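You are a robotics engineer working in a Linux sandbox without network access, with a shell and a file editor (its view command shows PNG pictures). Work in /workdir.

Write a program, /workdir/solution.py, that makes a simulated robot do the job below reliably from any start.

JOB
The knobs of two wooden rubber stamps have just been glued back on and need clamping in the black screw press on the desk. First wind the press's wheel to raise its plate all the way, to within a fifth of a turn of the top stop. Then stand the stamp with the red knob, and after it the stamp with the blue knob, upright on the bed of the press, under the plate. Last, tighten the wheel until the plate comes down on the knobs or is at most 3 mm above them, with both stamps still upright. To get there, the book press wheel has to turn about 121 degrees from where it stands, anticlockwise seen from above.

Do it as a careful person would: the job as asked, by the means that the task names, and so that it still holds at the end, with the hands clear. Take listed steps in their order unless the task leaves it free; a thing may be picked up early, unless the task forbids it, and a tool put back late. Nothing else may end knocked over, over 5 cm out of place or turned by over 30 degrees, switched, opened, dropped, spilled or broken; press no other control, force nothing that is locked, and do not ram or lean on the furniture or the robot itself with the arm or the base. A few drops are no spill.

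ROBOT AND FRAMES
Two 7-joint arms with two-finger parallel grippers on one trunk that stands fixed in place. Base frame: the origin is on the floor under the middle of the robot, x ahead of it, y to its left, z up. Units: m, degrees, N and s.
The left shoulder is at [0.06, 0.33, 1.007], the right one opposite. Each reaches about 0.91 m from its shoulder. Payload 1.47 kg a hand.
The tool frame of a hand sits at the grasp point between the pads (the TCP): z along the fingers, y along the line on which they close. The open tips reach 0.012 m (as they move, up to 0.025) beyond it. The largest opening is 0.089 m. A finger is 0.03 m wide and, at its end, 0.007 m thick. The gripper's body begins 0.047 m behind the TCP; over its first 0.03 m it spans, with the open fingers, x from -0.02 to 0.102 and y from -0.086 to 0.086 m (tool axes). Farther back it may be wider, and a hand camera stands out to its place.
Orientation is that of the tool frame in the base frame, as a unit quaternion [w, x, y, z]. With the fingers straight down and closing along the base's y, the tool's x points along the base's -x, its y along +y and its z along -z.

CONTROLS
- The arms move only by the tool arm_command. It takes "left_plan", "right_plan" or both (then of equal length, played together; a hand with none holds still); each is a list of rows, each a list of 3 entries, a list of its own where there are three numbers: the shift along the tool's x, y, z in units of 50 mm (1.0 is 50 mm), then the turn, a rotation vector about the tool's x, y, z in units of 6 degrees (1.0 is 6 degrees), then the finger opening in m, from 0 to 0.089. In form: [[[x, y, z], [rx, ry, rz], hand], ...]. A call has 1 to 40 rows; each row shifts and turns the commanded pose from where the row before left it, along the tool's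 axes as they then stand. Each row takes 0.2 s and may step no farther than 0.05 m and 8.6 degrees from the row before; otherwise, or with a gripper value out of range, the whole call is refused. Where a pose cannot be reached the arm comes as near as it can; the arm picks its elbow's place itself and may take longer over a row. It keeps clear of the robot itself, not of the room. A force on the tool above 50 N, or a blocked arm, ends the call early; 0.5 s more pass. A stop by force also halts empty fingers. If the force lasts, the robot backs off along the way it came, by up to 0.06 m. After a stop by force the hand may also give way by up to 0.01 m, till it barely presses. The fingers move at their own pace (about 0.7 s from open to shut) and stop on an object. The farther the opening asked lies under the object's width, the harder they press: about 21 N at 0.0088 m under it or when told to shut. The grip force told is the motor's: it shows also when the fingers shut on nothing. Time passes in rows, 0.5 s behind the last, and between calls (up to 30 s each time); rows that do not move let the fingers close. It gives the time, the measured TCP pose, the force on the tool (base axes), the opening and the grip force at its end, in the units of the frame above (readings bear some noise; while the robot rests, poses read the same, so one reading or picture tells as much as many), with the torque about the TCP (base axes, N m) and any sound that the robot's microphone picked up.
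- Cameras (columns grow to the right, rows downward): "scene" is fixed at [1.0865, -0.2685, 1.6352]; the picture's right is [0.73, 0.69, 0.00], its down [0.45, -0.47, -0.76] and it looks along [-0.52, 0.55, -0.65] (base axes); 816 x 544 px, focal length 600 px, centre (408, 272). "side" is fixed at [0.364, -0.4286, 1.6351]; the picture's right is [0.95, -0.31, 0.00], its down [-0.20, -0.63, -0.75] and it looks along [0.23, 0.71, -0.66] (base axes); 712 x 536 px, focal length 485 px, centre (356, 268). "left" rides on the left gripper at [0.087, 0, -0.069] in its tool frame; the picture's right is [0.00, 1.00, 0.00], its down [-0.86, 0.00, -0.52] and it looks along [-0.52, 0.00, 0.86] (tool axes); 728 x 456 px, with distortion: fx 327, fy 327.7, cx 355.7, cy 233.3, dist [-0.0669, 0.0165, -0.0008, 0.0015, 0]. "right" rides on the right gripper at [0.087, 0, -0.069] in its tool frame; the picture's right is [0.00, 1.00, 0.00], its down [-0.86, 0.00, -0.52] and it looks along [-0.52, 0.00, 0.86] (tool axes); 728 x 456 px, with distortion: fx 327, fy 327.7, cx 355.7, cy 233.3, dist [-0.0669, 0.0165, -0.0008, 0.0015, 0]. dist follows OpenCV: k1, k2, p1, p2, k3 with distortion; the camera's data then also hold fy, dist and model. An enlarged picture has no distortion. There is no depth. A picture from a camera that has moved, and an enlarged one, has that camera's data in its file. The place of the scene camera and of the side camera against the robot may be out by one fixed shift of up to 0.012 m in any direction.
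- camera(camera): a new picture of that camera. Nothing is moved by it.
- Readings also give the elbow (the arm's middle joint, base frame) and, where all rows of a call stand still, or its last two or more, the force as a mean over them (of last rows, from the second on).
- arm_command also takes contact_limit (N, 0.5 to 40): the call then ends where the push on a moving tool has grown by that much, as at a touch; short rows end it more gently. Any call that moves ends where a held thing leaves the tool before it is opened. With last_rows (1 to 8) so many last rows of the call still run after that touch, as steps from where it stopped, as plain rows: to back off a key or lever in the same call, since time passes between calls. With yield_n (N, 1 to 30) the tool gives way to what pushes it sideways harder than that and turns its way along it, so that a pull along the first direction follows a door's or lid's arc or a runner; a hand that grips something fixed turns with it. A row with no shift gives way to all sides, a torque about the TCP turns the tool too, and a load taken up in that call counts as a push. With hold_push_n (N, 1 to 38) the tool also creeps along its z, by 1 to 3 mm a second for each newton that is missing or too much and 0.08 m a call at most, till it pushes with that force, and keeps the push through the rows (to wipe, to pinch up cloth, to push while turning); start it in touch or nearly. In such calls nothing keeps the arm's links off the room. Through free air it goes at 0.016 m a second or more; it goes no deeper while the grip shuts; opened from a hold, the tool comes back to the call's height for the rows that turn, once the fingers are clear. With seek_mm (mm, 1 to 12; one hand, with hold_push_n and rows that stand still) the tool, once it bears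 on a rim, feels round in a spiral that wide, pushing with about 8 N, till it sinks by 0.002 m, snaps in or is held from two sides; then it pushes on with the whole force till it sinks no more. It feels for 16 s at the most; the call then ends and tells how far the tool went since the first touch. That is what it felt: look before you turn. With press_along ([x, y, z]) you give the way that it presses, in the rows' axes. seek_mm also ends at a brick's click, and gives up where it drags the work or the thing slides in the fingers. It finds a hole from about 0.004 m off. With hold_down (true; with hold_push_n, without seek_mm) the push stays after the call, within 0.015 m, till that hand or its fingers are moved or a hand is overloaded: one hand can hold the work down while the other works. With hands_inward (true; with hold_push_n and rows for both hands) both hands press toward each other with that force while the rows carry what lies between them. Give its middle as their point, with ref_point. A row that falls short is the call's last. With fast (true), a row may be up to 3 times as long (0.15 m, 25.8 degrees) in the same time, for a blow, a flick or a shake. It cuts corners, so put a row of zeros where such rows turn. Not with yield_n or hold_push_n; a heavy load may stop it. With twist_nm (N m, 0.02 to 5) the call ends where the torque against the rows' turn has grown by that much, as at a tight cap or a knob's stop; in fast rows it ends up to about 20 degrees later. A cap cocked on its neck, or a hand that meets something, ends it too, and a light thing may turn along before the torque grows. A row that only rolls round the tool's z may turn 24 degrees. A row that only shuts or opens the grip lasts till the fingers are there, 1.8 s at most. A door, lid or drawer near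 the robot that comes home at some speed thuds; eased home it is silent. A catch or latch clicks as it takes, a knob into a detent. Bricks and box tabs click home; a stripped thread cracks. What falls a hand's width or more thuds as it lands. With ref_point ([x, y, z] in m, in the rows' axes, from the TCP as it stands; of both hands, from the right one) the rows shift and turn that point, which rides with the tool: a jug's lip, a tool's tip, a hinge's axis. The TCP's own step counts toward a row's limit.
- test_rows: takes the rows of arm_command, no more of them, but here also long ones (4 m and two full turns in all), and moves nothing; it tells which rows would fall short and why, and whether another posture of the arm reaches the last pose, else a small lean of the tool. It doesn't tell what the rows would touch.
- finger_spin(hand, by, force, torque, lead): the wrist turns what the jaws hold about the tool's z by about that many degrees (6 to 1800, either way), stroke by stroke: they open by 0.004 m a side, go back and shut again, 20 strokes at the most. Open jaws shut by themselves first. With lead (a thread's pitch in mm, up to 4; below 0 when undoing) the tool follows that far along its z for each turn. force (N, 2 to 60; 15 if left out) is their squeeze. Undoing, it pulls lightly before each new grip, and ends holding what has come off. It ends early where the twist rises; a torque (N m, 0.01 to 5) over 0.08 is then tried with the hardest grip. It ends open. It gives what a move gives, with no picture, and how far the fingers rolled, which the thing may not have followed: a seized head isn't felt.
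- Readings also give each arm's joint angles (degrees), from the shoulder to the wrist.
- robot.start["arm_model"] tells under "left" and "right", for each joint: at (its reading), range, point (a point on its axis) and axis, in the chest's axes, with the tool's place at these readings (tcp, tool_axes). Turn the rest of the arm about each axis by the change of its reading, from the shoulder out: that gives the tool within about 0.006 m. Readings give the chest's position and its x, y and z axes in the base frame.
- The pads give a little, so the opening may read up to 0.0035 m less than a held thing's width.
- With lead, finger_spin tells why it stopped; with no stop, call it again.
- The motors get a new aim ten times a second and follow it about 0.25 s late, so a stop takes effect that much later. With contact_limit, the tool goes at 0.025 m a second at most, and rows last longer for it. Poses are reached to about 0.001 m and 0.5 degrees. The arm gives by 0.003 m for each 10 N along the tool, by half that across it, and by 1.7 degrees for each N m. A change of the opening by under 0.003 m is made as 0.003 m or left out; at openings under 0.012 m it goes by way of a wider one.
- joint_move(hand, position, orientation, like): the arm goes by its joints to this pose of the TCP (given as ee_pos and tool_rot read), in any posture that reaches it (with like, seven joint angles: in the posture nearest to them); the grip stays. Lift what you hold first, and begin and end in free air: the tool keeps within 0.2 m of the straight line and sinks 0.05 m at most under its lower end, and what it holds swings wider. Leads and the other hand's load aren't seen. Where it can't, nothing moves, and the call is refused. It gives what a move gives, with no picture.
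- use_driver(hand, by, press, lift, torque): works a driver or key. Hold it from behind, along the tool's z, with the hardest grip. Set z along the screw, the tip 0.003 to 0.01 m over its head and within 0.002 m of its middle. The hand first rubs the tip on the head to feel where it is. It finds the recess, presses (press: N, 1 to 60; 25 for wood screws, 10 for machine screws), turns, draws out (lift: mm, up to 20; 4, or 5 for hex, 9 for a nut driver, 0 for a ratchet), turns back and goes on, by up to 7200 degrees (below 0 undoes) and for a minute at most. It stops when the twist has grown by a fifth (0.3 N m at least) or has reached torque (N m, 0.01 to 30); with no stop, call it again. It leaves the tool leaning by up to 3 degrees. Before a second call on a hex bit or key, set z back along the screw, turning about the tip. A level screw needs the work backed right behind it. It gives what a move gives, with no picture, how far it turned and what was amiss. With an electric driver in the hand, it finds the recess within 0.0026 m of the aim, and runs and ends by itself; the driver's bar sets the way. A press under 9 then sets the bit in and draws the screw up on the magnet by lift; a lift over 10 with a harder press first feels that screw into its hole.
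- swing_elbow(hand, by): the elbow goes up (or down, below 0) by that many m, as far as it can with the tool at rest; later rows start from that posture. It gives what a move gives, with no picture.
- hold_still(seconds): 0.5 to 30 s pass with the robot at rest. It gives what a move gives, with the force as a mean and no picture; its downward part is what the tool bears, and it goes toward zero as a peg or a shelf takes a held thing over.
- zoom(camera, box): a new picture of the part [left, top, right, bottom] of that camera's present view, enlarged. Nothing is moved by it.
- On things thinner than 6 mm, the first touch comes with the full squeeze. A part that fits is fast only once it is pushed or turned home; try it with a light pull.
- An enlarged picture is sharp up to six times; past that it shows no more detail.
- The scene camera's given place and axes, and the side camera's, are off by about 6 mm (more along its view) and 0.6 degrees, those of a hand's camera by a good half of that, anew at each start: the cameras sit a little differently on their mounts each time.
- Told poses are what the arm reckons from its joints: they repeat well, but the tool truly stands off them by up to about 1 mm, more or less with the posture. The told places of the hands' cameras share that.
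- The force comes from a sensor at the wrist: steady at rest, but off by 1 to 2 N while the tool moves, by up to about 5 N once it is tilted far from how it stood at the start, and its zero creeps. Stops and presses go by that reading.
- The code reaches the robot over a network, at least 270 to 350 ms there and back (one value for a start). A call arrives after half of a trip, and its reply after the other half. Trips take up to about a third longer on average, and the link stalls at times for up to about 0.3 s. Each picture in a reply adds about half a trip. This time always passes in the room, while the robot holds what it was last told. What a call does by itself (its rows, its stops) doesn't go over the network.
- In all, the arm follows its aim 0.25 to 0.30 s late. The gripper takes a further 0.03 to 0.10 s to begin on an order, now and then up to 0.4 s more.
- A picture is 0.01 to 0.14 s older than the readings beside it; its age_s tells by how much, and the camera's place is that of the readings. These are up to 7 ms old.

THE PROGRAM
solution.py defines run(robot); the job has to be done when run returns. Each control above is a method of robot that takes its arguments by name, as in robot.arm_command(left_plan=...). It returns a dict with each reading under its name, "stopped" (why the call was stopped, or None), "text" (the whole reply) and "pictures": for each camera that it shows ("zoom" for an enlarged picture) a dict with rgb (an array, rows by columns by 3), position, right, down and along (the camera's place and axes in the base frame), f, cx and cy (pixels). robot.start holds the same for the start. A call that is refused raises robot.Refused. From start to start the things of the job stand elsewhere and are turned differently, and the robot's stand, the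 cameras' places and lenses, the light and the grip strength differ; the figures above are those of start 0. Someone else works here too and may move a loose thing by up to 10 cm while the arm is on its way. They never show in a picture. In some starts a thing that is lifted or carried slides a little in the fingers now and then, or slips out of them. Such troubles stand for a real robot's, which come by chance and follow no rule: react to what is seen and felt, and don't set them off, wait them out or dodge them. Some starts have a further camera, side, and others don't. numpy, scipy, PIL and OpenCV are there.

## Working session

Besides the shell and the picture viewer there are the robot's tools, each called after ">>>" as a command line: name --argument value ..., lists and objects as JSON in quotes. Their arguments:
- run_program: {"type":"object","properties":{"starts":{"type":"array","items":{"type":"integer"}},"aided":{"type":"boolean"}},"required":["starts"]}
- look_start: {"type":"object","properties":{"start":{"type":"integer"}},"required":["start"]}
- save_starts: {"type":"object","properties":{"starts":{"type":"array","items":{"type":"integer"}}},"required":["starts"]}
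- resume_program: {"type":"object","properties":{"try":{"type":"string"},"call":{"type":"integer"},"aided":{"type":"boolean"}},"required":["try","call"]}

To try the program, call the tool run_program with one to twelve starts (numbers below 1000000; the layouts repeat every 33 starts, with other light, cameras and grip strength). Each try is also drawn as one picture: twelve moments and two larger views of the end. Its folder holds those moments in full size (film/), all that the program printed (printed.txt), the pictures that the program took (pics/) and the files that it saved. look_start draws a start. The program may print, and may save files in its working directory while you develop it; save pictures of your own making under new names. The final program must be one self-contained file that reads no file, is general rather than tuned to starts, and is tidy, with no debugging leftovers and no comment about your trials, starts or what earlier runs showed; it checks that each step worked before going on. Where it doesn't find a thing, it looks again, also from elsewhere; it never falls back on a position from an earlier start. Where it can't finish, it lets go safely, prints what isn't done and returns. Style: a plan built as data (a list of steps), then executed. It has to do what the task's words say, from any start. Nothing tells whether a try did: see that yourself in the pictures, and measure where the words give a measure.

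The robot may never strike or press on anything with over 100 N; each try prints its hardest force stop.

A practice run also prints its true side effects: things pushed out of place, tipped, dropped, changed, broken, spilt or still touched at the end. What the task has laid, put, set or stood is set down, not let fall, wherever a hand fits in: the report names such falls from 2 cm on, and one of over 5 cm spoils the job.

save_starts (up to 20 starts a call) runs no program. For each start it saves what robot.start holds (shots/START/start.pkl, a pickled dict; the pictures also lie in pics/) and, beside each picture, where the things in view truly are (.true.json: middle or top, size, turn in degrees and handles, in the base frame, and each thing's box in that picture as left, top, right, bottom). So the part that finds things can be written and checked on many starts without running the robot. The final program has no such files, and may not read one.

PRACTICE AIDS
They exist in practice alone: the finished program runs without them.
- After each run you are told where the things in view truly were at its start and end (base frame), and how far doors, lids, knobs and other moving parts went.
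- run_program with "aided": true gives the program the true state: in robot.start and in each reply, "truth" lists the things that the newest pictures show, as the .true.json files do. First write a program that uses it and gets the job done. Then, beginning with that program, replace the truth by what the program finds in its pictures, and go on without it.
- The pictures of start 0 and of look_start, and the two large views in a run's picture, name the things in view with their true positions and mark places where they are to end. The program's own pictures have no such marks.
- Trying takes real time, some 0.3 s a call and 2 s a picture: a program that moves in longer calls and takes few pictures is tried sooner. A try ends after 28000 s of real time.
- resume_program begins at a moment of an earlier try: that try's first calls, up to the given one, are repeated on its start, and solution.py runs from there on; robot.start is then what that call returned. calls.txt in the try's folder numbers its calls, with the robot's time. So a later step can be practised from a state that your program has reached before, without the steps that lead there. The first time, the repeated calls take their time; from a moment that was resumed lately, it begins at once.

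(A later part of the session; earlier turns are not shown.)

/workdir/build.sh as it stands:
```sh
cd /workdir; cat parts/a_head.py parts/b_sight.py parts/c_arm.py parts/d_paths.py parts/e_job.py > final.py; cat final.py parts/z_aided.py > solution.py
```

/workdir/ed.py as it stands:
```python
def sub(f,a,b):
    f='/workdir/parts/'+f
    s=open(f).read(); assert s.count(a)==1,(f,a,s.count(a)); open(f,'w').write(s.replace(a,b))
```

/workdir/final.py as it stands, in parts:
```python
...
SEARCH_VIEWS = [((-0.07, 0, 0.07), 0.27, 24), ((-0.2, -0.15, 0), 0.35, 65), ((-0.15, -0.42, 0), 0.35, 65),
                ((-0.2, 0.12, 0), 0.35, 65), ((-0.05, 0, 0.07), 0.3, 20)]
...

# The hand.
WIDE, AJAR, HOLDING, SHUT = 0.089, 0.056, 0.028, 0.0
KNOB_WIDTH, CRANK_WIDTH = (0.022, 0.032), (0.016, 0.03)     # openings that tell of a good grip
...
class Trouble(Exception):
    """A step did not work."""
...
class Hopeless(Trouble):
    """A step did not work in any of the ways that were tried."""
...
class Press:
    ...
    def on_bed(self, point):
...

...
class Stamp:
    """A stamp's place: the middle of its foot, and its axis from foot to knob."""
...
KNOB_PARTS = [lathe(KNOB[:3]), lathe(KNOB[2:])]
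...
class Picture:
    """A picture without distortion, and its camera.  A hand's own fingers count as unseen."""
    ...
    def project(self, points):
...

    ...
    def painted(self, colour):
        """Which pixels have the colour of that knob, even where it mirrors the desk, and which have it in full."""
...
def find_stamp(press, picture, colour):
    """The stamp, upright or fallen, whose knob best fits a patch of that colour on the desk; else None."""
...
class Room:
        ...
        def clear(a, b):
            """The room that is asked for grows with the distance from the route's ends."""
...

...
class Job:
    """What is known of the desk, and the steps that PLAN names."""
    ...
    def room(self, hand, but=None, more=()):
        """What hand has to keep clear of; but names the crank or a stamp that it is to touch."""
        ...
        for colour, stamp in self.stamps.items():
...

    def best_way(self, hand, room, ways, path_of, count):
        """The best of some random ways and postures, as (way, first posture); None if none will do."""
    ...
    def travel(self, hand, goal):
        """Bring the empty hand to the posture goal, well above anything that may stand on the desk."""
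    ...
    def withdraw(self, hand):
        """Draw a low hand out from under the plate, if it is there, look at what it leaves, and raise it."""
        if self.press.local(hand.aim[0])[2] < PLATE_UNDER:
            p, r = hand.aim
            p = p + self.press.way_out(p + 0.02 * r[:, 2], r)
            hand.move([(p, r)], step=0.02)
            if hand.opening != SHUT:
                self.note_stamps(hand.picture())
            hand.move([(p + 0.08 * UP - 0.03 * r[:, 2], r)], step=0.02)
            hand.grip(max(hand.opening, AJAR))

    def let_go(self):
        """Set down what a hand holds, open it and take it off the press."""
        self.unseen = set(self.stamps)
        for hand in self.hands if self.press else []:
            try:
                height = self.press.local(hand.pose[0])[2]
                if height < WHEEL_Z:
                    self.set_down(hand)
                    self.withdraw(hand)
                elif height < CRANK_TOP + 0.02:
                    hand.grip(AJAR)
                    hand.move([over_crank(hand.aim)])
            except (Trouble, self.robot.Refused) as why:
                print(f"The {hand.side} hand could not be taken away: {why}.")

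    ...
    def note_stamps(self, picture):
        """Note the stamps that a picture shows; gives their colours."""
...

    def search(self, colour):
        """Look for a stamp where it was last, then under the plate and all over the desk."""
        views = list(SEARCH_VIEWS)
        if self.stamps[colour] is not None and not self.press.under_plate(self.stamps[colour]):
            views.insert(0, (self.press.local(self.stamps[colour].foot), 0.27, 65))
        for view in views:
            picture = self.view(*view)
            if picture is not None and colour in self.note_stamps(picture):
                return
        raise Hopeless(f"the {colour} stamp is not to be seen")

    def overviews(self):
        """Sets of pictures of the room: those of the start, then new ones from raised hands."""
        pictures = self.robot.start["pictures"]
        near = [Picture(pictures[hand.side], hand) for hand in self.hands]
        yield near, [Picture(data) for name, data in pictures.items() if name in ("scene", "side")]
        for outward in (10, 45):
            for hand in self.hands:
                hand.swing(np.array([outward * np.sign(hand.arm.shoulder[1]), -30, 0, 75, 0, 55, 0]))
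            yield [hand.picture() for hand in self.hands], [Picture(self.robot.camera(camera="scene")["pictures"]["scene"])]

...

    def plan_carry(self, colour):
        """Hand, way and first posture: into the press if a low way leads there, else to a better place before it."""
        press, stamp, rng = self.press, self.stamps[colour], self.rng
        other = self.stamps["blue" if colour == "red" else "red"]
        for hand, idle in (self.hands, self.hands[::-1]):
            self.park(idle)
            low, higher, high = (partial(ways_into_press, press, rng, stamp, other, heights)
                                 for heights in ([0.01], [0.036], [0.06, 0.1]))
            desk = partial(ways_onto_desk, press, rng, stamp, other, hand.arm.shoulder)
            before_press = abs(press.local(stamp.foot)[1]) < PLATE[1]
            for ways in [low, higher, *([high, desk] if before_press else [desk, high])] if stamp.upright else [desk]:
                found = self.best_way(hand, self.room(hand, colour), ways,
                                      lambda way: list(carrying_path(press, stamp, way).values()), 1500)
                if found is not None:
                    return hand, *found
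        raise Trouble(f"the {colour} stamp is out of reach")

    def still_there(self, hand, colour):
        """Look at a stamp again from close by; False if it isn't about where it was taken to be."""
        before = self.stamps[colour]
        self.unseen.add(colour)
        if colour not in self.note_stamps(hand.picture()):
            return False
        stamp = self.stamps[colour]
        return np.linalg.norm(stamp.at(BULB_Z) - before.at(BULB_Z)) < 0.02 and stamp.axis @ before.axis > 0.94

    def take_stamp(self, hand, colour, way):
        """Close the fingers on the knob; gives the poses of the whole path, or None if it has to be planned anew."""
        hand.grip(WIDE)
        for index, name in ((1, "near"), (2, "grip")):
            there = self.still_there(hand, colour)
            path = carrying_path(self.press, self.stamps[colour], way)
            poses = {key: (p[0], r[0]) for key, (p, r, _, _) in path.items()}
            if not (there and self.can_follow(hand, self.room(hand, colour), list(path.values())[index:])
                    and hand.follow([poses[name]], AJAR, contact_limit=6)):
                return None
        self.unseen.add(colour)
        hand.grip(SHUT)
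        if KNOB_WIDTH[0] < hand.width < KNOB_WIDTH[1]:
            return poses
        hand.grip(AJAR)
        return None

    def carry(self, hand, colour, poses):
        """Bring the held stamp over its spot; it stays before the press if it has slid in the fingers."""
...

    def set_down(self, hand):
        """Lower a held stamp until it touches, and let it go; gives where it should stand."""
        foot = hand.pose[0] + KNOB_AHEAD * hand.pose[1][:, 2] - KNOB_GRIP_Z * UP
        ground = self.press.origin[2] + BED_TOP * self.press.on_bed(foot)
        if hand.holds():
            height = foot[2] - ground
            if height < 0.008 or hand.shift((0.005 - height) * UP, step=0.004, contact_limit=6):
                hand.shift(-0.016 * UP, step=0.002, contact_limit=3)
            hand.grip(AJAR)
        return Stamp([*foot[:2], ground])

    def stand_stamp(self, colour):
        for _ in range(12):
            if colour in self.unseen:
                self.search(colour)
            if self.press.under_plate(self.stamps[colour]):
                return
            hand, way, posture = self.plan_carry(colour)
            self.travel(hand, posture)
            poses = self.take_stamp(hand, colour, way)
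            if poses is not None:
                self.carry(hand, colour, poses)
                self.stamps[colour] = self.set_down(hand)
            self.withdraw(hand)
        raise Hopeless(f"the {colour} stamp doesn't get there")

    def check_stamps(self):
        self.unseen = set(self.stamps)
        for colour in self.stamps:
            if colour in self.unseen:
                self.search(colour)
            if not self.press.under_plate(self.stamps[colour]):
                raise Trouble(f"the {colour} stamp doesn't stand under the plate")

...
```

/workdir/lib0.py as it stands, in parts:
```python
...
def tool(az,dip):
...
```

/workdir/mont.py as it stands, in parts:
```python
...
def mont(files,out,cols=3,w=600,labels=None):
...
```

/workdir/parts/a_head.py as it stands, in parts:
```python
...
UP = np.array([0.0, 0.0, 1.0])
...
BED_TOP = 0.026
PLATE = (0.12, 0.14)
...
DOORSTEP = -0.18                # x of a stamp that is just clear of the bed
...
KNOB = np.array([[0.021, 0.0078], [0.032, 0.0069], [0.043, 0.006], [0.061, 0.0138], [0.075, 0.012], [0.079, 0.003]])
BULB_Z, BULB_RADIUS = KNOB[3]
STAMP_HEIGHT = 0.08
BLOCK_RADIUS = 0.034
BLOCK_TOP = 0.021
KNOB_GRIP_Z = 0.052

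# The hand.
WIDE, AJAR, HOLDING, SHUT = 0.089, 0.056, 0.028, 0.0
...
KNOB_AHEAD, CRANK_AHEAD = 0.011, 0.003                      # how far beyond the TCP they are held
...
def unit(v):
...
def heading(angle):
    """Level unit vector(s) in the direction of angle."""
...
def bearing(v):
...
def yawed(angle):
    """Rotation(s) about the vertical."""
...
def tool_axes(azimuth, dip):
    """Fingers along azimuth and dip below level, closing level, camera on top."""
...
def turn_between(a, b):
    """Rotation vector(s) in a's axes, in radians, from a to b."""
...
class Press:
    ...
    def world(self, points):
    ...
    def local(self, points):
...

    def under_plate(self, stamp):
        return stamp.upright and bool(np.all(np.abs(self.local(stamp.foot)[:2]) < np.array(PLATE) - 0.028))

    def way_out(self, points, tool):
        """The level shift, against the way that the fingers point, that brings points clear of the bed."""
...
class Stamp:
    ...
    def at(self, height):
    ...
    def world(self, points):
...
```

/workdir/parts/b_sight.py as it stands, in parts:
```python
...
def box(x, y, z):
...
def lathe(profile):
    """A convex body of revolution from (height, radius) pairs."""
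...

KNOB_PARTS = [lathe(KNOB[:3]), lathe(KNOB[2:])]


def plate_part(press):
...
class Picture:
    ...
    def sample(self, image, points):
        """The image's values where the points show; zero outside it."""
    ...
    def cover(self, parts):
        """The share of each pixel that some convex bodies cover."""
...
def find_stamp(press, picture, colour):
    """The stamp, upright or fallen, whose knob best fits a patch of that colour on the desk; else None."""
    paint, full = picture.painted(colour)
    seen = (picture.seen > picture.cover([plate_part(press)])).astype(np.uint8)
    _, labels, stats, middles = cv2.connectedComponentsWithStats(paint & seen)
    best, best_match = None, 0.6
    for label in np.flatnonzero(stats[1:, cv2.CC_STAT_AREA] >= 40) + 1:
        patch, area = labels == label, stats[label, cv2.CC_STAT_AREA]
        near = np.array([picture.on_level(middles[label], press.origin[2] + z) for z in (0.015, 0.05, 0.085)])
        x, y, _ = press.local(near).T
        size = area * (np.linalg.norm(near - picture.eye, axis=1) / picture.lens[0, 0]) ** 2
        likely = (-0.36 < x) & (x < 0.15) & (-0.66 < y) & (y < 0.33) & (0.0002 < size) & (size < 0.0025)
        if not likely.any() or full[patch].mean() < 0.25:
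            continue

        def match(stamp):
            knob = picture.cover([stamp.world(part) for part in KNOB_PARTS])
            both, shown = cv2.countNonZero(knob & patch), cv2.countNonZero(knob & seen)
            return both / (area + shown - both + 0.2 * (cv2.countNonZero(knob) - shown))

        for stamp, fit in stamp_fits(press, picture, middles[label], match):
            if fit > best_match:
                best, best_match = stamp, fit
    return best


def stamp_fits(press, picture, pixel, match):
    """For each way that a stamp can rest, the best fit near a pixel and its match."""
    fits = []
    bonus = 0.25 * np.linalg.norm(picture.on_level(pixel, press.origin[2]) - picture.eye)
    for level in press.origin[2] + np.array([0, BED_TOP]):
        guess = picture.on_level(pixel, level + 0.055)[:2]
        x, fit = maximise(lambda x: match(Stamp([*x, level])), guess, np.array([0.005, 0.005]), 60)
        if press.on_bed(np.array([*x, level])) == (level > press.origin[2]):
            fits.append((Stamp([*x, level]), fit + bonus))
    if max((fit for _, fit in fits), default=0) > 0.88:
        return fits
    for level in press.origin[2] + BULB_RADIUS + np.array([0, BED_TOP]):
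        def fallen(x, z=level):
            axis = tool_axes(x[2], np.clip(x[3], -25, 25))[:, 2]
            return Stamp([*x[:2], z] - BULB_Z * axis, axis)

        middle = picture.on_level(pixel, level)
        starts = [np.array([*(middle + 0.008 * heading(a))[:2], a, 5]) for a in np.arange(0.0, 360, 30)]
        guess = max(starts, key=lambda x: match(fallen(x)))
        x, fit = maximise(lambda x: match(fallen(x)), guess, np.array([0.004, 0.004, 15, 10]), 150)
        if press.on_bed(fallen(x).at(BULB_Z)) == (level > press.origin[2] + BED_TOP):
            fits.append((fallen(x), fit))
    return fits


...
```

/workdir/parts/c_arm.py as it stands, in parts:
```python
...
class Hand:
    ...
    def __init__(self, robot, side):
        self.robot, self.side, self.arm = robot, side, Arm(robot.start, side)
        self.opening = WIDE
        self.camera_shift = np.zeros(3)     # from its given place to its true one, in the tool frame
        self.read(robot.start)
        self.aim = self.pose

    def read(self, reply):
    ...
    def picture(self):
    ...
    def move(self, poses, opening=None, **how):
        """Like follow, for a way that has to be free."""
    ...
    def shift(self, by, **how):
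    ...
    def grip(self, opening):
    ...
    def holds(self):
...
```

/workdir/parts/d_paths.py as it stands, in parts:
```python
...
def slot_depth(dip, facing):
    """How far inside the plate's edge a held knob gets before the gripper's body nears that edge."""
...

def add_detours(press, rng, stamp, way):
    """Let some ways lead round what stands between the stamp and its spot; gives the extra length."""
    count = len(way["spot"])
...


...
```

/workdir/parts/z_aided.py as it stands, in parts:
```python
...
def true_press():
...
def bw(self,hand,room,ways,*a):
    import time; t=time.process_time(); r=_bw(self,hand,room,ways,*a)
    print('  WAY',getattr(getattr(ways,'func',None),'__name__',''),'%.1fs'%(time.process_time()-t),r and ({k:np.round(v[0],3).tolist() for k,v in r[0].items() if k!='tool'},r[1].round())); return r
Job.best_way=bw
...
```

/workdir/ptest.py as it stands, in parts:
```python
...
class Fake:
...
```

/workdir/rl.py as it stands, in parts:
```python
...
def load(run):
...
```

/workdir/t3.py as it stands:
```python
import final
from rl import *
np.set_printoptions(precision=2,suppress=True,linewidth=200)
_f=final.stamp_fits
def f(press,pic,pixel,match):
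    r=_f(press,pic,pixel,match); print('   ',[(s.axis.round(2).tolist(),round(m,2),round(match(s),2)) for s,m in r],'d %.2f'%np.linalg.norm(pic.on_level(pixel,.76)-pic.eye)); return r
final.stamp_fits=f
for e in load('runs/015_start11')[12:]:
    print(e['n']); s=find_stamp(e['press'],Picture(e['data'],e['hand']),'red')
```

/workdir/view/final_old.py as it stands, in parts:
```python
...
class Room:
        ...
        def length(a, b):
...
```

View /workdir/view/a.png

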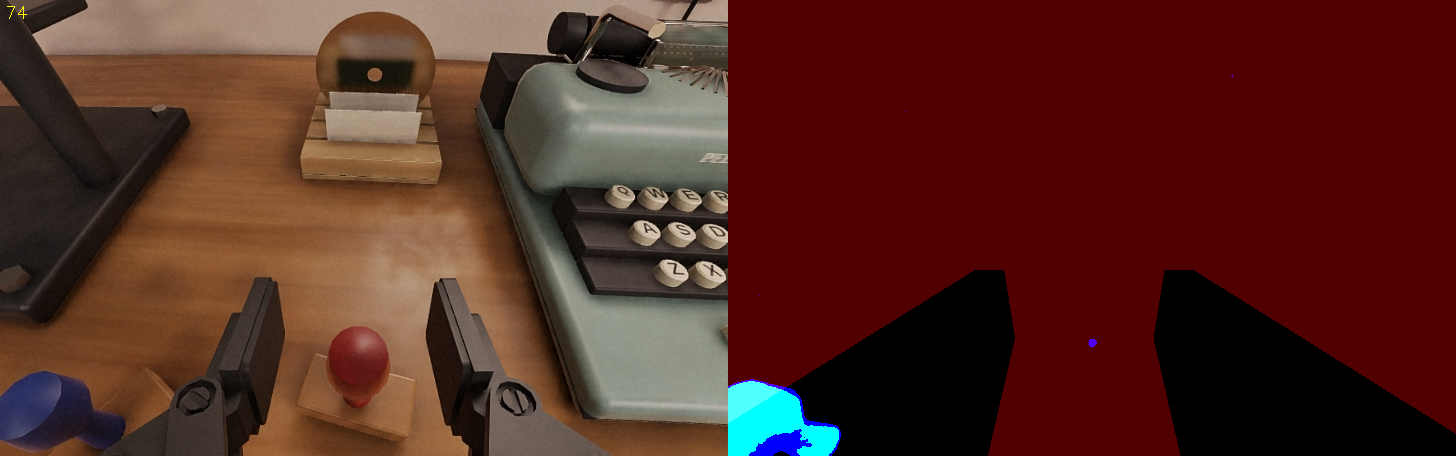

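```bash
cd /workdir && cp -r parts parts_v15 && cat > e1.py <<'E'
from ed import sub
# ---- perception
sub('b_sight.py','''KNOB_PARTS = [lathe(KNOB[:3]), lathe(KNOB[2:])]
''','''KNOB_PARTS = [lathe(KNOB[:3]), lathe(KNOB[2:])]
BLOCK = box((-0.03, 0.03), (-LYING_Z, LYING_Z), (0, BLOCK_TOP))
''')
sub('b_sight.py','''            both, shown = cv2.countNonZero(knob & patch), cv2.countNonZero(knob & seen)
            return both / (area + shown - both + 0.2 * (cv2.countNonZero(knob) - shown))
''','''            if (picture.eye - stamp.at(BLOCK_TOP)) @ stamp.axis < 0:
                knob &= 1 - picture.cover([stamp.world(BLOCK)])
            both, shown = cv2.countNonZero(knob & patch), cv2.countNonZero(knob & seen)
            hidden = (0.2 if stamp.upright else 1.0) * (cv2.countNonZero(knob) - shown)
            return both / (area + shown - both + hidden) - (0 if stamp.upright else 0.15 * abs(stamp.axis[2]))
''')
sub('b_sight.py','''[:2], a, 5]) for a''','''[:2], a, 0]) for a''')
sub('a_head.py','''KNOB_GRIP_Z = 0.052
''','''KNOB_GRIP_Z = 0.052
LYING_Z = 0.015                 # of its axis, when it has fallen over
''')
E
python e1.py; sh build.sh; python t3.py | paste - - | cut -c1-200 | sed 's/np.float64//g'; python stest.py runs/015_start10 runs/013_start30 runs/015_start11 runs/014_start20
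```

```text
75	    [([0.0, 0.0, 1.0], (0.75), (0.66)), ([1.0, -0.01, 0.02], (0.87), (0.87))] d 0.35
84	    [([0.0, 0.0, 1.0], (0.85), (0.77)), ([1.0, -0.02, 0.03], (0.81), (0.81))] d 0.33
86	    [([0.0, 0.0, 1.0], (0.66), (0.6)), ([1.0, -0.03, 0.02], (0.93), (0.93))] d 0.28
91	    [([0.0, 0.0, 1.0], (0.87), (0.79)), ([1.0, -0.06, 0.02], (0.88), (0.88))] d 0.31
96	    [([0.0, 0.0, 1.0], (0.83), (0.75)), ([1.0, -0.03, 0.03], (0.71), (0.71))] d 0.34
98	    [([0.0, 0.0, 1.0], (0.68), (0.62)), ([1.0, -0.04, 0.01], (0.91), (0.91))] d 0.28
103	    [([0.0, 0.0, 1.0], (0.8), (0.72)), ([1.0, -0.05, 0.02], (0.82), (0.82))] d 0.31
107	    [([0.0, 0.0, 1.0], (0.66), (0.59)), ([1.0, -0.03, 0.0], (0.92), (0.92))] d 0.27
113	    [([0.0, 0.0, 1.0], (0.86), (0.77)), ([1.0, -0.05, 0.04], (0.8), (0.8))] d 0.34
117	    [([0.0, 0.0, 1.0], (0.66), (0.59)), ([1.0, -0.03, 0.01], (0.94), (0.94))] d 0.27
123	    [([0.0, 0.0, 1.0], (0.82), (0.74)), ([1.0, 0.01, 0.02], (0.73), (0.73))] d 0.32
125	    [([0.0, 0.0, 1.0], (0.68), (0.61)), ([1.0, -0.03, 0.01], (0.93), (0.93))] d 0.28
130	    [([0.0, 0.0, 1.0], (0.86), (0.78)), ([1.0, -0.01, 0.03], (0.86), (0.86))] d 0.32
133	    [([0.0, 0.0, 1.0], (0.68), (0.61)), ([1.0, -0.03, -0.0], (0.94), (0.94))] d 0.26
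138	    [([0.0, 0.0, 1.0], (0.82), (0.74)), ([1.0, -0.01, 0.03], (0.89), (0.89))] d 0.32
runs/015_start10
  red 6:- 9:0.6 12:- 72:1.3 74:1.4 85:0.8 95:- 98:- 100:- 111:1.3 116:0.3 183:0.4 
  blue 6:- 9:- 12:- 72:- 74:59.3T 85:- 95:0.9 98:1.1 100:0.9 111:1.0 116:1.0 183:0.4 
runs/013_start30
  red 5:12.9 8:- 11:- 45:1.3 47:0.7 49:0.6 60:0.9T 66:3.6T 68:2.9T 70:3.0T 81:- 89:1.4T 92:0.2T 97:0.8T 102:0.8T 
  blue 5:- 8:4.1 11:- 45:- 47:- 49:- 60:3.2 66:2.8 68:2.3 70:1.5 81:- 89:6.0 92:1.7 97:2.1 102:1.9 
runs/015_start11
  red 11:- 17:- 59:2.5 61:2.7 75:4.3T 84:9.8 86:3.2T 91:3.4T 96:5.7 98:3.1T 103:3.9T 107:2.3T 113:9.7 117:2.6T 123:6.9 125:3.4T 130:4.4T 133:2.9T 138:4.5T 
  blue 11:11.5 17:- 59:- 61:- 75:2.4 84:2.2 86:1.7 91:2.2 96:2.2 98:1.9 103:2.3 107:1.1 113:2.7 117:1.5 123:2.3 125:1.9 130:2.4 133:1.0 138:3.3 
runs/014_start20
  red 9:- 15:- 66:1.3 68:1.2 79:1.4 86:1.4 88:1.3 99:2.3 106:- 108:- 119:2.1 127:3.4 129:2.5 140:3.4 152:3.8 219:3.3 
  blue 9:- 15:3.1 66:3.1 68:3.7 79:- 86:- 88:- 99:- 106:1.8 108:1.5 119:1.9 127:1.3 129:1.4 140:1.9 152:1.5 219:2.5 
```

```bash
cd /workdir && cat > t4.py <<'E'
import final
from rl import *
from mont import mont
fits=[]
_f=final.stamp_fits
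def f(press,pic,pixel,match):
    r=_f(press,pic,pixel,match); fits.extend(r); return r
final.stamp_fits=f
ims=[]; labs=[]
import sys
for a in sys.argv[1:]:
    run,n,c=a.split(':'); e=[e for e in load('runs/'+run) if e['n']==int(n)][0]; fits.clear()
    P=Picture(e['data'],e['hand']); find_stamp(e['press'],P,c); t=e['truth']['sold stamp' if c=='red' else 'paid stamp']
    u,v=P.project(np.array(t['centre'])).astype(int); R=70; u=np.clip(u,R,728-R); v=np.clip(v,R,456-R)
    rgb=np.clip(np.exp(P.logs)-8,0,255).astype(np.uint8)[...,::-1]; cr=lambda im:cv2.resize(im[v-R:v+R,u-R:u+R],None,fx=3,fy=3,interpolation=cv2.INTER_NEAREST)
    im=cr(rgb).copy(); a_,b_=P.painted(c); m=cr(np.dstack([a_*255,b_*255,P.seen*80]).astype(np.uint8)).copy()
    for s,fit in fits:
        k=cr(P.cover([s.world(p) for p in KNOB_PARTS])); cs,_=cv2.findContours(k,0,1)
        for x in (m,): cv2.drawContours(x,cs,-1,(0,200,0) if s.upright else (0,0,255),1)
    ims+=[im,m]; labs+=[a[4:],' '.join('%.2f'%x[1] for x in fits)]
mont(ims,'view/a.png',4,350,labels=labs)
E
python t4.py 015_start11:96:red 015_start11:123:red 015_start11:84:red 015_start10:74:blue
```

```text
(no output)
```

View /workdir/view/a.png

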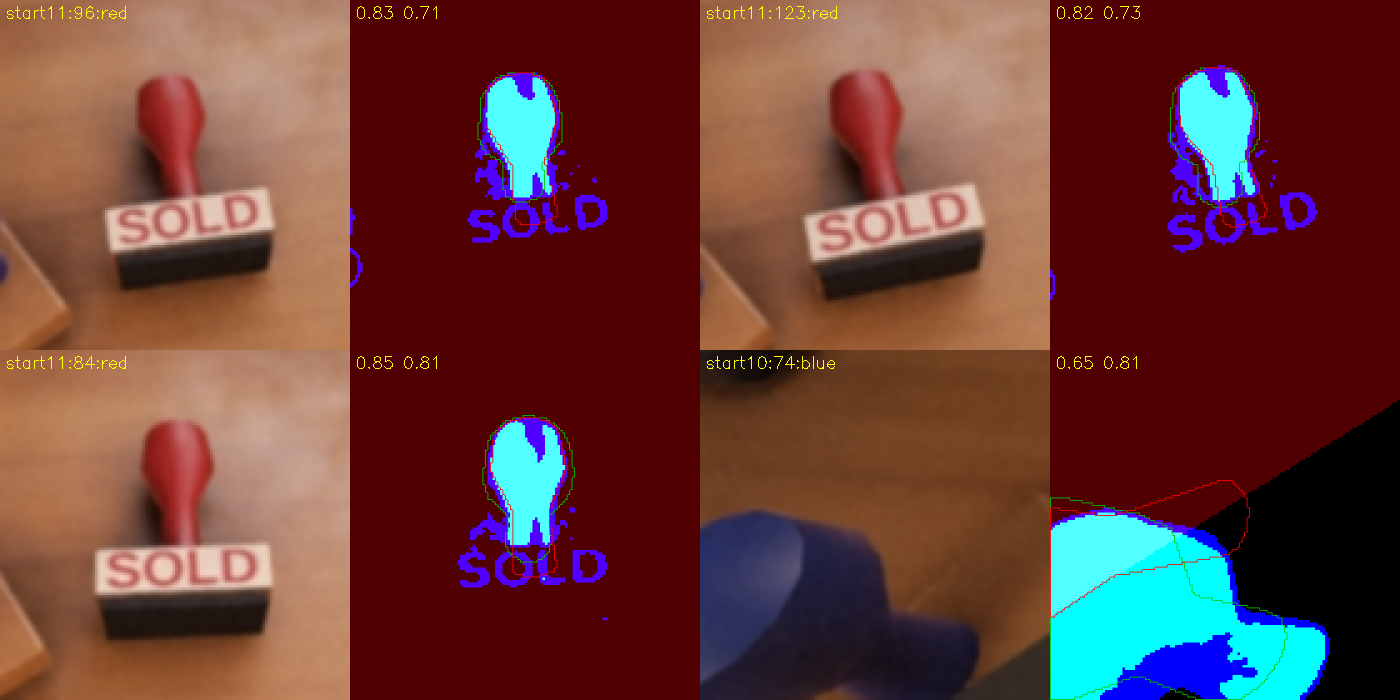

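```bash
cd /workdir && cat > e1.py <<'E'
from ed import sub
import re
# ---- perception
sub('b_sight.py','''    _, labels, stats, middles = cv2.connectedComponentsWithStats(paint & seen)
''','''    _, labels, stats, middles = cv2.connectedComponentsWithStats(paint.astype(np.uint8))
''')
sub('b_sight.py','''        patch, area = labels == label, stats[label, cv2.CC_STAT_AREA]
''','''        patch = (labels == label) & seen
        area = cv2.countNonZero(patch)
''')
sub('b_sight.py','''        if not likely.any() or full[patch].mean() < 0.25:
''','''        if not likely.any() or area < 0.6 * stats[label, cv2.CC_STAT_AREA] or full[patch > 0].mean() < 0.25:
''')
sub('b_sight.py','''            hidden = (0.2 if stamp.upright else 1.0) * (cv2.countNonZero(knob) - shown)
            return both / (area + shown - both + hidden) - (0 if stamp.upright else 0.15 * abs(stamp.axis[2]))
''','''            hidden = 1 - picture.sample(seen, stamp.world(np.vstack(KNOB_PARTS))).mean()
            doubt = 0.25 * hidden if stamp.upright else hidden + 0.15 * abs(stamp.axis[2])
            return both / (area + shown - both) - doubt
''')

# ---- paths
s=open('parts/d_paths.py').read()
i=s.index('def add_detours')
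s=s[:i]+'''def lying(axis):
    """The axes of a fallen stamp: downward, across, and from foot to knob."""
    down = unit(axis * axis[..., 2:] - UP)
    return np.stack([down, np.cross(axis, down), axis], -1)


def add_detours(press, rng, stamp, way):
    """Let some ways lead round what stands between the stamp and its spot; gives the extra length."""
    count = len(way["spot"])
    start, end = (np.append(np.minimum(p[..., :1], DOORSTEP), p[..., 1:2], -1)
                  for p in (press.local(stamp.at(BULB_Z)), way["spot"]))
    via = start + rng.uniform(0.15, 0.85, (count, 1)) * (end - start)
    via[:, 0] = np.where(rng.random(count) < 0.5, via[:, 0], rng.uniform(-0.245, -0.1, count))
    way["via"] = np.append(via, np.zeros((count, 1)), 1)
    return np.hypot(*(via - start).T) + np.hypot(*(via - end).T) - np.hypot(*(end - start).T)


def ways_into_press(press, rng, stamp, other, heights, count):
    """Random ways to stand an upright stamp under the plate, leaving room for the other one."""
    dip = rng.uniform(13, 20, count)
    azimuth, facing = (rng.uniform(-most, most, count) * rng.choice([0.3, 1], count) for most in (100, 25))
    y, depth = rng.uniform(-0.09, 0.09, count), slot_depth(dip, facing)
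    way = {"grasp": tool_axes(0.0, dip), "azimuth": press.yaw + azimuth, "end": yawed(press.yaw + facing),
           "spot": np.stack([depth - PLATE[0], y, np.full(count, BED_TOP)], 1),
           "height": rng.choice(heights, count), "hold": np.full(count, KNOB_AHEAD)}
    dislike = (azimuth / 60) ** 2 + ((0.058 - depth) / 0.008) ** 2 + add_detours(press, rng, stamp, way) / 0.02
    if other is not None and press.under_plate(other):
        gap = np.abs(y - press.local(other.foot)[1])
        dislike += np.where(gap < 0.08, np.inf, ((gap - 0.11) / 0.025) ** 2)
    else:
        far_side = -np.sign(press.local(stamp.foot if other is None else other.foot)[1])
        dislike += ((y - 0.06 * far_side) / 0.02) ** 2
    return way, np.where(depth < 0.035, np.inf, dislike)


def ways_over_desk(press, rng, stamp, other, shoulder, aim, count):
    """Random ways to take a stamp from above and put it down on the desk.

    The aim is to "stage" it before the press, to put it "aside", to "right" it, or to "turn" it as it lies.
    """
    here = press.local(stamp.at(BULB_Z))
    y = here[1] + rng.normal(0, 0.08, count) * rng.choice([0.4, 1, 2], count)
    y = rng.uniform(-0.2, 0.12, count) if aim == "stage" else np.clip(y, -0.46, 0.2)
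    spot = np.stack([rng.uniform(-0.215, DOORSTEP, count), y, np.zeros(count)], 1)
    facing = bearing(press.world(spot) - shoulder) + rng.uniform(-110, 110, count)
    dip = rng.uniform(*{"right": (8, 75), "turn": (-40, 40)}.get(aim, (13, 85)), count)
    way = {"grasp": tool_axes(0.0, dip) @ yawed(rng.choice([0.0] if stamp.upright else [0.0, 180.0], count)),
           "azimuth": bearing(stamp.foot - shoulder) + rng.uniform(-110, 110, count),
           "end": yawed(facing), "spot": spot,
           "height": rng.choice([0.01, 0.037, 0.1], count), "hold": np.full(count, 0.008 if stamp.upright else 0.017)}
    dislike = add_detours(press, rng, stamp, way) / 0.03 + (way["height"] / 0.035) ** 2
    dislike += ((y - 0.05) / 0.04) ** 2 if aim == "stage" else np.abs(y - here[1]) / 0.1
    dislike += ((dip - {"right": 28, "turn": 0}.get(aim, 55)) / 25) ** 2
    if aim == "turn":
        way["end"] = lying(heading(press.yaw + rng.uniform(0, 360, count)))
    if other is not None and not press.under_plate(other):
        gap = np.hypot(*(spot - press.local(other.at(0.04))).T[:2])
        dislike[gap < (0.17 if aim in ("aside", "turn") else 0.11)] = np.inf
    return way, dislike


def carrying_path(press, stamp, way):
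    """The named poses for taking a stamp by its knob and putting it down on its spot (press frame)."""
    along, rest = (KNOB_GRIP_Z, KNOB_GRIP_Z) if stamp.upright else (BULB_Z - 0.002, LYING_Z)
    end_rest = np.where(way["end"][:, 2:, 2] > 0.9, along, LYING_Z)
    taken = (yawed(way["azimuth"]) if stamp.upright else lying(stamp.axis)) @ way["grasp"]
    stood = way["end"] @ way["grasp"]
    halfway = taken @ Rotation.from_rotvec(turn_between(taken, stood) / 2).as_matrix()
    hold, height = way["hold"][:, None], way["height"][:, None]
    block = lathe([(0, BLOCK_RADIUS), (BLOCK_TOP, BLOCK_RADIUS)]) if stamp.upright else BLOCK[:, [1, 0, 2]]
    load = (np.vstack([block, 0.05 * UP, STAMP_HEIGHT * UP]) - along * UP) @ way["grasp"] + hold[:, None] * UP

    def holding(knob, tool, opening, load=None):
        return knob - hold * tool[..., 2], tool, opening, load

    def aloft(point, rest, least=0.0):
        return point * (1 - UP) + np.maximum(press.origin[2] + rest + height, least) * UP

    knob, end = stamp.at(along), press.world(way["spot"]) + end_rest * UP
    roofed = press.roofs(knob)
    out = press.way_out(knob, taken) if roofed else 0.0
    door = end + press.way_out(end, stood)
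    back = door - 0.01 * press.roofs(end)[:, None] * unit(stood[..., 2] * (1 - UP))
    return {"look": holding(knob + out if roofed else knob + 0.075 * UP - 0.04 * taken[..., 2], taken, WIDE),
            "near": holding(knob + 0.8 * out if roofed else knob + 0.045 * UP, taken, AJAR),
            "grip": holding(knob, taken, AJAR),
            "lift": holding(knob + 0.004 * UP, taken, HOLDING),
            "free": holding(aloft(knob + out, rest, knob[2] + 0.008), taken, HOLDING),
            "via": holding(aloft(press.world(way["via"]), np.maximum(rest, end_rest)), halfway, HOLDING, load),
            "there": holding(aloft(door, end_rest), stood, HOLDING, load),
            "door": holding(door + 0.01 * UP, stood, HOLDING, load),
            "inside": holding(end + 0.003 * UP, stood, HOLDING, load),
            "down": holding(end, stood, AJAR),
            "back": holding(back, stood, AJAR),
            "away": holding(back + 0.08 * UP - 0.03 * stood[..., 2], stood, AJAR)}
'''
open('parts/d_paths.py','w').write(s)
sub('a_head.py','''    def under_plate(self, stamp):''','''    def roofs(self, points):
        """Whether the plate is in the way of a hand that comes down to these points."""
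        return np.all(np.abs(self.local(points)[..., :2]) < np.array(PLATE) + 0.02, -1)

    def under_plate(self, stamp):''')
E
python e1.py; sh build.sh; python stest.py runs/015_start10 runs/013_start30 runs/015_start11 runs/014_start20 runs/014_start0 0 20 30
```

```text
runs/015_start10
  red 6:- 9:0.6 12:- 72:1.3 74:1.4 85:1.1 95:- 98:- 100:- 111:1.0 116:0.3 183:0.8 
  blue 6:- 9:- 12:- 72:- 74:- 85:- 95:0.9 98:1.1 100:0.9 111:1.0 116:1.0 183:0.4 
runs/013_start30
  red 5:13.4 8:- 11:- 45:1.3 47:0.7 49:0.6 60:0.9T 66:3.6T 68:2.9T 70:3.0T 81:- 89:0.5T 92:0.2T 97:0.8T 102:0.8T 
  blue 5:- 8:4.1 11:- 45:- 47:- 49:- 60:3.2 66:2.8 68:2.3 70:2.6 81:- 89:- 92:1.7 97:2.1 102:1.9 
runs/015_start11
  red 11:- 17:- 59:2.5 61:2.7 75:4.3T 84:9.8 86:3.2T 91:3.4T 96:5.7 98:3.1T 103:3.9T 107:2.3T 113:9.7 117:2.6T 123:6.9 125:3.4T 130:4.4T 133:2.9T 138:4.5T 
  blue 11:- 17:- 59:- 61:- 75:2.4 84:2.2 86:1.7 91:2.2 96:2.2 98:1.9 103:2.3 107:1.1 113:2.7 117:1.6 123:2.3 125:1.8 130:2.4 133:1.0 138:3.3 
runs/014_start20
  red 9:- 15:- 66:1.3 68:1.2 79:1.4 86:1.4 88:1.3 99:3.1 106:- 108:- 119:2.1 127:2.8 129:2.4 140:3.3 152:4.2 219:3.3 
  blue 9:- 15:3.1 66:3.1 68:3.7 79:- 86:- 88:- 99:- 106:1.8 108:1.5 119:1.9 127:1.3 129:1.4 140:1.9 152:1.5 219:2.5 
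runs/014_start0
  red 7:- 11:- 14:- 67:2.5 69:2.2 80:1.9 91:3.2 93:2.1 104:2.3 110:2.2 234:2.0 236:1.6 302:2.1 
  blue 7:- 11:2.9 14:- 67:- 69:- 80:- 91:2.5 93:3.7 104:1.7 110:2.7 234:2.0 236:1.5 302:1.8 
  0  9.3   6.2  30.7   7.8   |  8.0   7.3  29.8   3.9  
 20  0.1     -  13.4   8.7   |  1.9   6.0  13.8   9.5  
 30    -   1.7   7.8   9.3   |  4.9   4.1   7.8  11.3  
```

```bash
cd /workdir && cat > e1.py <<'E'
from ed import sub
sub('c_arm.py','''        self.camera_shift = np.zeros(3) ''','''        self.load = None                    # the stamp that it has gripped, in the tool frame
        self.camera_shift = np.zeros(3) ''')
sub('e_job.py','''            p = p + self.press.way_out(p + 0.02 * r[:, 2], r)
            hand.move([(p, r)], step=0.02)
''','''            tips = p + 0.02 * r[:, 2]
            if self.press.roofs(tips):
                p = p + self.press.way_out(tips, r)
                hand.move([(p, r)], step=0.02)
''')
sub('e_job.py','''                    self.set_down(hand)
                    self.withdraw(hand)
''','''                    if hand.load is not None:
                        self.set_down(hand)
                    self.withdraw(hand)
''')
s=open('parts/e_job.py').read()
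i,j=s.index('    def search(self'),s.index('    def overviews')
s=s[:i]+'''    def shows(self, colour, view):
        picture = self.view(*view)
        return picture is not None and colour in self.note_stamps(picture)

    def look_closely(self, colour):
        """Look steeply down on a stamp, where nothing roofs it; only so is a fallen one sure to be told."""
        for _ in range(3):
            middle = self.stamps[colour].at(0.04)
            if self.press.roofs(middle) or not self.shows(colour, (self.press.local(middle), 0.22, 75)):
                break
            if np.linalg.norm(self.stamps[colour].at(0.04) - middle) < 0.04:
                break

    def search(self, colour):
        """Look for a stamp where it was last, then under the plate and all over the desk."""
        if self.stamps[colour] is not None:
            self.look_closely(colour)
        for view in SEARCH_VIEWS:
            if colour in self.unseen and self.shows(colour, view):
                self.look_closely(colour)
        if colour in self.unseen:
            raise Hopeless(f"the {colour} stamp is not to be seen")

'''+s[j:]
i,j=s.index('    def plan_carry'),s.index('    def still_there')
s=s[:i]+'''    def choices(self, colour, hand, aside):
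        """The kinds of way to try for a stamp: into the press if a low way leads there, else to a better place."""
        press, stamp, other = self.press, self.stamps[colour], self.stamps[OTHER[colour]]
        into_press = partial(partial, ways_into_press, press, self.rng, stamp, other)
        over_desk = partial(partial, ways_over_desk, press, self.rng, stamp, other, hand.arm.shoulder)
        if not stamp.upright:
            return [over_desk("right"), over_desk("right"), over_desk("turn")]
        if aside:
            return [over_desk("aside")]
        last = [into_press([0.06, 0.1]), over_desk("stage")]
        before_press = abs(press.local(stamp.foot)[1]) < PLATE[1]
        return [into_press([0.01]), into_press([0.036]), *(last if before_press else last[::-1])]

    def plan_carry(self, wanted):
        """Colour, hand, way and first posture of the next carry; the other stamp goes aside if it is in the way."""
        other = self.stamps[OTHER[wanted]]
        in_the_way = other is not None and not self.press.under_plate(other)
        for colour in (wanted, OTHER[wanted])[:1 + in_the_way]:
            stamp = self.stamps[colour]
            for hand, idle in (self.hands, self.hands[::-1]):
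                self.park(idle)
                for ways in self.choices(colour, hand, aside=colour != wanted):
                    found = self.best_way(hand, self.room(hand, colour), ways,
                                          lambda way: list(carrying_path(self.press, stamp, way).values()), 2500)
                    if found is not None:
                        return colour, hand, *found
        raise Trouble(f"the {wanted} stamp is out of reach")

'''+s[j:]
i,j=s.index('    def set_down'),s.index('    def check_stamps')
s=s[:i]+'''    def set_down(self, hand):
        """Lower a held stamp until it touches, and let it go; gives where it should be."""
        (p, r), load = hand.pose, hand.load
        stamp = Stamp(p + r @ load.foot, r @ load.axis)
        height = stamp.world(BLOCK)[:, 2].min() - self.press.origin[2] - BED_TOP * self.press.on_bed(stamp.foot)
        if hand.holds():
            if height < 0.008 or hand.shift((0.005 - height) * UP, step=0.004, contact_limit=6):
                hand.shift(-0.016 * UP, step=0.002, contact_limit=3)
            hand.grip(AJAR)
        hand.load = None
        return Stamp(stamp.foot - height * UP, stamp.axis)

    def stand_stamp(self, wanted):
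        for _ in range(15):
            if wanted in self.unseen:
                self.search(wanted)
            if self.press.under_plate(self.stamps[wanted]):
                return
            colour, hand, way, posture = self.plan_carry(wanted)
            self.travel(hand, posture)
            poses = self.take_stamp(hand, colour, way)
            if poses is not None:
                self.carry(hand, colour, poses)
                self.stamps[colour] = self.set_down(hand)
            self.withdraw(hand)
        raise Hopeless(f"the {wanted} stamp doesn't get there")

'''+s[j:]
open('parts/e_job.py','w').write(s)
sub('e_job.py','''        if KNOB_WIDTH[0] < hand.width < KNOB_WIDTH[1]:
            return poses
''','''        if KNOB_WIDTH[0] < hand.width < KNOB_WIDTH[1]:
            (p, r), stamp = hand.pose, self.stamps[colour]
            hand.load = Stamp((stamp.foot - p) @ r, stamp.axis @ r)
            return poses
''')
sub('a_head.py','''# The hand.
''','''OTHER = {"red": "blue", "blue": "red"}

# The hand.
''')
sub('a_head.py','''LYING_Z = 0.015                 # of its axis, when it has fallen over

''','''LYING_Z = 0.015                 # of its axis, when it has fallen over
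''')
sub('z_aided.py',"""getattr(getattr(ways,'func',None),'__name__',''),'%.1fs'%(time.process_time()-t),r and ({k:np.round(v[0],3).tolist() for k,v in r[0].items() if k!='tool'},""",
"""getattr(getattr(ways,'func',None),'__name__',''),getattr(ways,'args',[''])[-1] if 'ways_' in str(ways) and 'touch' not in str(ways) and 'lambda' not in str(ways) else '','%.1fs'%(time.process_time()-t),r and ({k:np.round(v[0] if v.ndim<3 else v[0,:,2],3).tolist() for k,v in r[0].items() if k!='tool'},""")
E
python e1.py; sh build.sh; cat > mc.py <<'E'
"""Monte Carlo of carry planning: python mc.py fallen|moved seed count"""
from ptest import *
import final
np.set_printoptions(precision=3,suppress=True,linewidth=200)
mode,seed,N=sys.argv[1],int(sys.argv[2]),int(sys.argv[3]); rng=np.random.default_rng(seed)
def park(self,hand): hand.joints=np.array([15*np.sign(hand.arm.shoulder[1]),-30,0,75,0,105,0.])
Job.park=park
_bw=Job.best_way; LOG=[]
def bw(self,hand,room,ways,*a):
    r=_bw(self,hand,room,ways,*a); LOG.append((hand is self.hands[0],ways.args[-1],r is not None)); return r
Job.best_way=bw
for it in range(N):
    n=int(rng.choice([20,23,30]) if rng.random()<.2 else rng.integers(33)); r=Fake(n); J=Job(r); P=J.press=true_press(r.th['book press wheel']); P.drop=0; P.crank=270.
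    J.hands.sort(key=lambda h:np.linalg.norm(h.arm.shoulder-P.origin)); [J.park(h) for h in J.hands]
    for c,nm in(('red','sold stamp'),('blue','paid stamp')): J.stamps[c]=Stamp([*r.th[nm]['centre'][:2],.76])
    c=rng.choice(['red','blue'])
    if c=='blue': J.stamps['red']=Stamp(P.world([-.08,.055,BED_TOP]))
    o=J.stamps[OTHER[c]]; s0=P.local(J.stamps[c].foot)
    while True:
        if mode=='fallen':
            p=s0+(np.array([-.18,rng.uniform(-.07,.07),0])-s0)*(0 if rng.random()<.5 else rng.random()); a=rng.uniform(0,360); ax=heading(a)
            foot=p+ax*rng.uniform(.015,.04)+LYING_Z*UP; st=Stamp(P.world(foot),heading(a+P.yaw)); pts=P.local(st.world(np.vstack([BLOCK,KNOB_PARTS[1]])))
        else:
            a=rng.uniform(0,360); foot=s0+heading(a)*rng.uniform(.03,.1); st=Stamp(P.world(foot)); pts=P.local(st.world(lathe([(0,.025)])))
        if pts[:,0].min()<-.285 or pts[:,1].min()<-.53 or ((pts[:,0]>-.13)&(np.abs(pts[:,1])<.19)).any() or np.hypot(*(pts-P.local(o.foot)).T[:2]).min()<.022: continue
        break
    J.stamps[c]=st; t=time.time(); steps=[]
    for k in range(6):
        LOG.clear()
        try: col,hand,way,q=J.plan_carry(c)
        except Trouble: steps.append('FAIL'); break
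        aim=LOG[-1][1]; steps.append(('' if LOG[-1][0] else 'far:')+('' if col==c else 'other:')+str(aim)+('(%d)'%len(LOG) if len(LOG)>1 else ''))
        e=way['end'][0]; sp=P.world(way['spot'][0]); J.stamps[col]=Stamp(sp) if e[2,2]>.9 else Stamp(sp+LYING_Z*UP-.059*e[:,2],e[:,2])
        if P.under_plate(J.stamps[c]) or (mode=='fallen' and J.stamps[c].upright): break
    print('%2d %4s'%(n,c),P.local(st.at(BULB_Z))[:2],'dir %3d'%a,'other',(P.local(o.foot)-P.local(st.at(BULB_Z)))[:2],' '.join(steps),'%.0fs'%(time.time()-t),flush=True)
E
export OMP_NUM_THREADS=1; (timeout 550 python mc.py fallen 1 40 > mc1.txt 2>&1 &); timeout 550 python mc.py fallen 2 40 > mc2.txt 2>&1; sleep 20; cat mc1.txt mc2.txt | grep -vE "\] right [0-9]+s"; cat mc1.txt mc2.txt | wc -l
```

```text
24 blue [-0.182 -0.458] dir 271 other [0.102 0.513] turn(3) right 3s
14 blue [-0.199 -0.127] dir  48 other [0.119 0.182] turn(3) right 5s
 9  red [-0.065 -0.316] dir  22 other [-0.17   0.027] turn(3) turn(3) right 5s
32  red [-0.167 -0.463] dir 299 other [-0.095  0.126] turn(3) right 3s
15  red [-0.226 -0.463] dir 248 other [0.073 0.172] far:right(4) 3s
16  red [-0.093 -0.328] dir  38 other [-0.149  0.14 ] turn(3) right 2s
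 0 blue [-0.098 -0.258] dir 312 other [0.018 0.313] turn(3) right 3s
 8  red [-0.166 -0.406] dir 358 other [-0.005  0.046] other:aside(7) turn(3) right 8s
20  red [-0.179 -0.09 ] dir 273 other [-0.057 -0.055] other:aside(7) other:aside(7) other:aside(7) other:aside(7) other:aside(7) other:aside(7) 45s
31  red [-0.19  -0.111] dir  75 other [ 0.017 -0.151] turn(3) right 4s
30  red [-0.102 -0.498] dir 305 other [-0.101  0.339] turn(3) right 3s
29  red [-0.138 -0.446] dir  33 other [-0.075  0.061] far:right(4) 4s
21  red [-0.153 -0.456] dir   7 other [-0.029  0.109] far:right(4) 3s
12  red [-0.159 -0.335] dir 346 other [-0.016  0.171] turn(3) turn(3) turn(3) right 8s
32  red [-0.135 -0.48 ] dir   8 other [-0.127  0.143] other:aside(7) other:aside(7) other:aside(7) other:aside(7) other:aside(7) other:aside(7) 41s
30  red [-0.115 -0.49 ] dir 301 other [-0.089  0.33 ] turn(3) right 3s
 3  red [-0.201 -0.445] dir 230 other [-0.059  0.222] turn(3) right 2s
12  red [-0.173 -0.353] dir 332 other [-0.002  0.189] turn(3) turn(3) turn(3) turn(3) turn(3) turn(3) 15s
16  red [-0.204 -0.171] dir 114 other [-0.038 -0.017] other:aside(7) right 7s
32  red [-0.163 -0.427] dir  53 other [-0.099  0.09 ] far:right(4) 3s
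25  red [-0.073 -0.46 ] dir 327 other [-0.163  0.166] far:turn(6) turn(3) turn(3) turn(3) turn(3) turn(3) 16s
14 blue [-0.184  0.075] dir  86 other [ 0.104 -0.02 ] FAIL 6s
 0  red [-0.109 -0.268] dir 328 other [-0.051  0.078] turn(3) right 3s
26  red [-0.209 -0.505] dir 298 other [0.045 0.109] turn(3) right 4s
13  red [-0.235 -0.197] dir 129 other [0.068 0.026] other:aside(7) right 9s
23  red [-0.184 -0.39 ] dir  87 other [-0.038  0.03 ] other:aside(7) right 7s
21 blue [-0.139 -0.279] dir  57 other [0.059 0.334] far:right(4) 3s
17  red [-0.199 -0.263] dir  65 other [ 0.045 -0.042] other:aside(7) right 7s
28 blue [-0.061 -0.32 ] dir 343 other [-0.019  0.375] turn(3) right 3s
20  red [-0.128 -0.225] dir 320 other [-0.108  0.079] other:aside(7) other:aside(7) other:aside(7) other:aside(7) other:aside(7) other:aside(7) 45s
76
```

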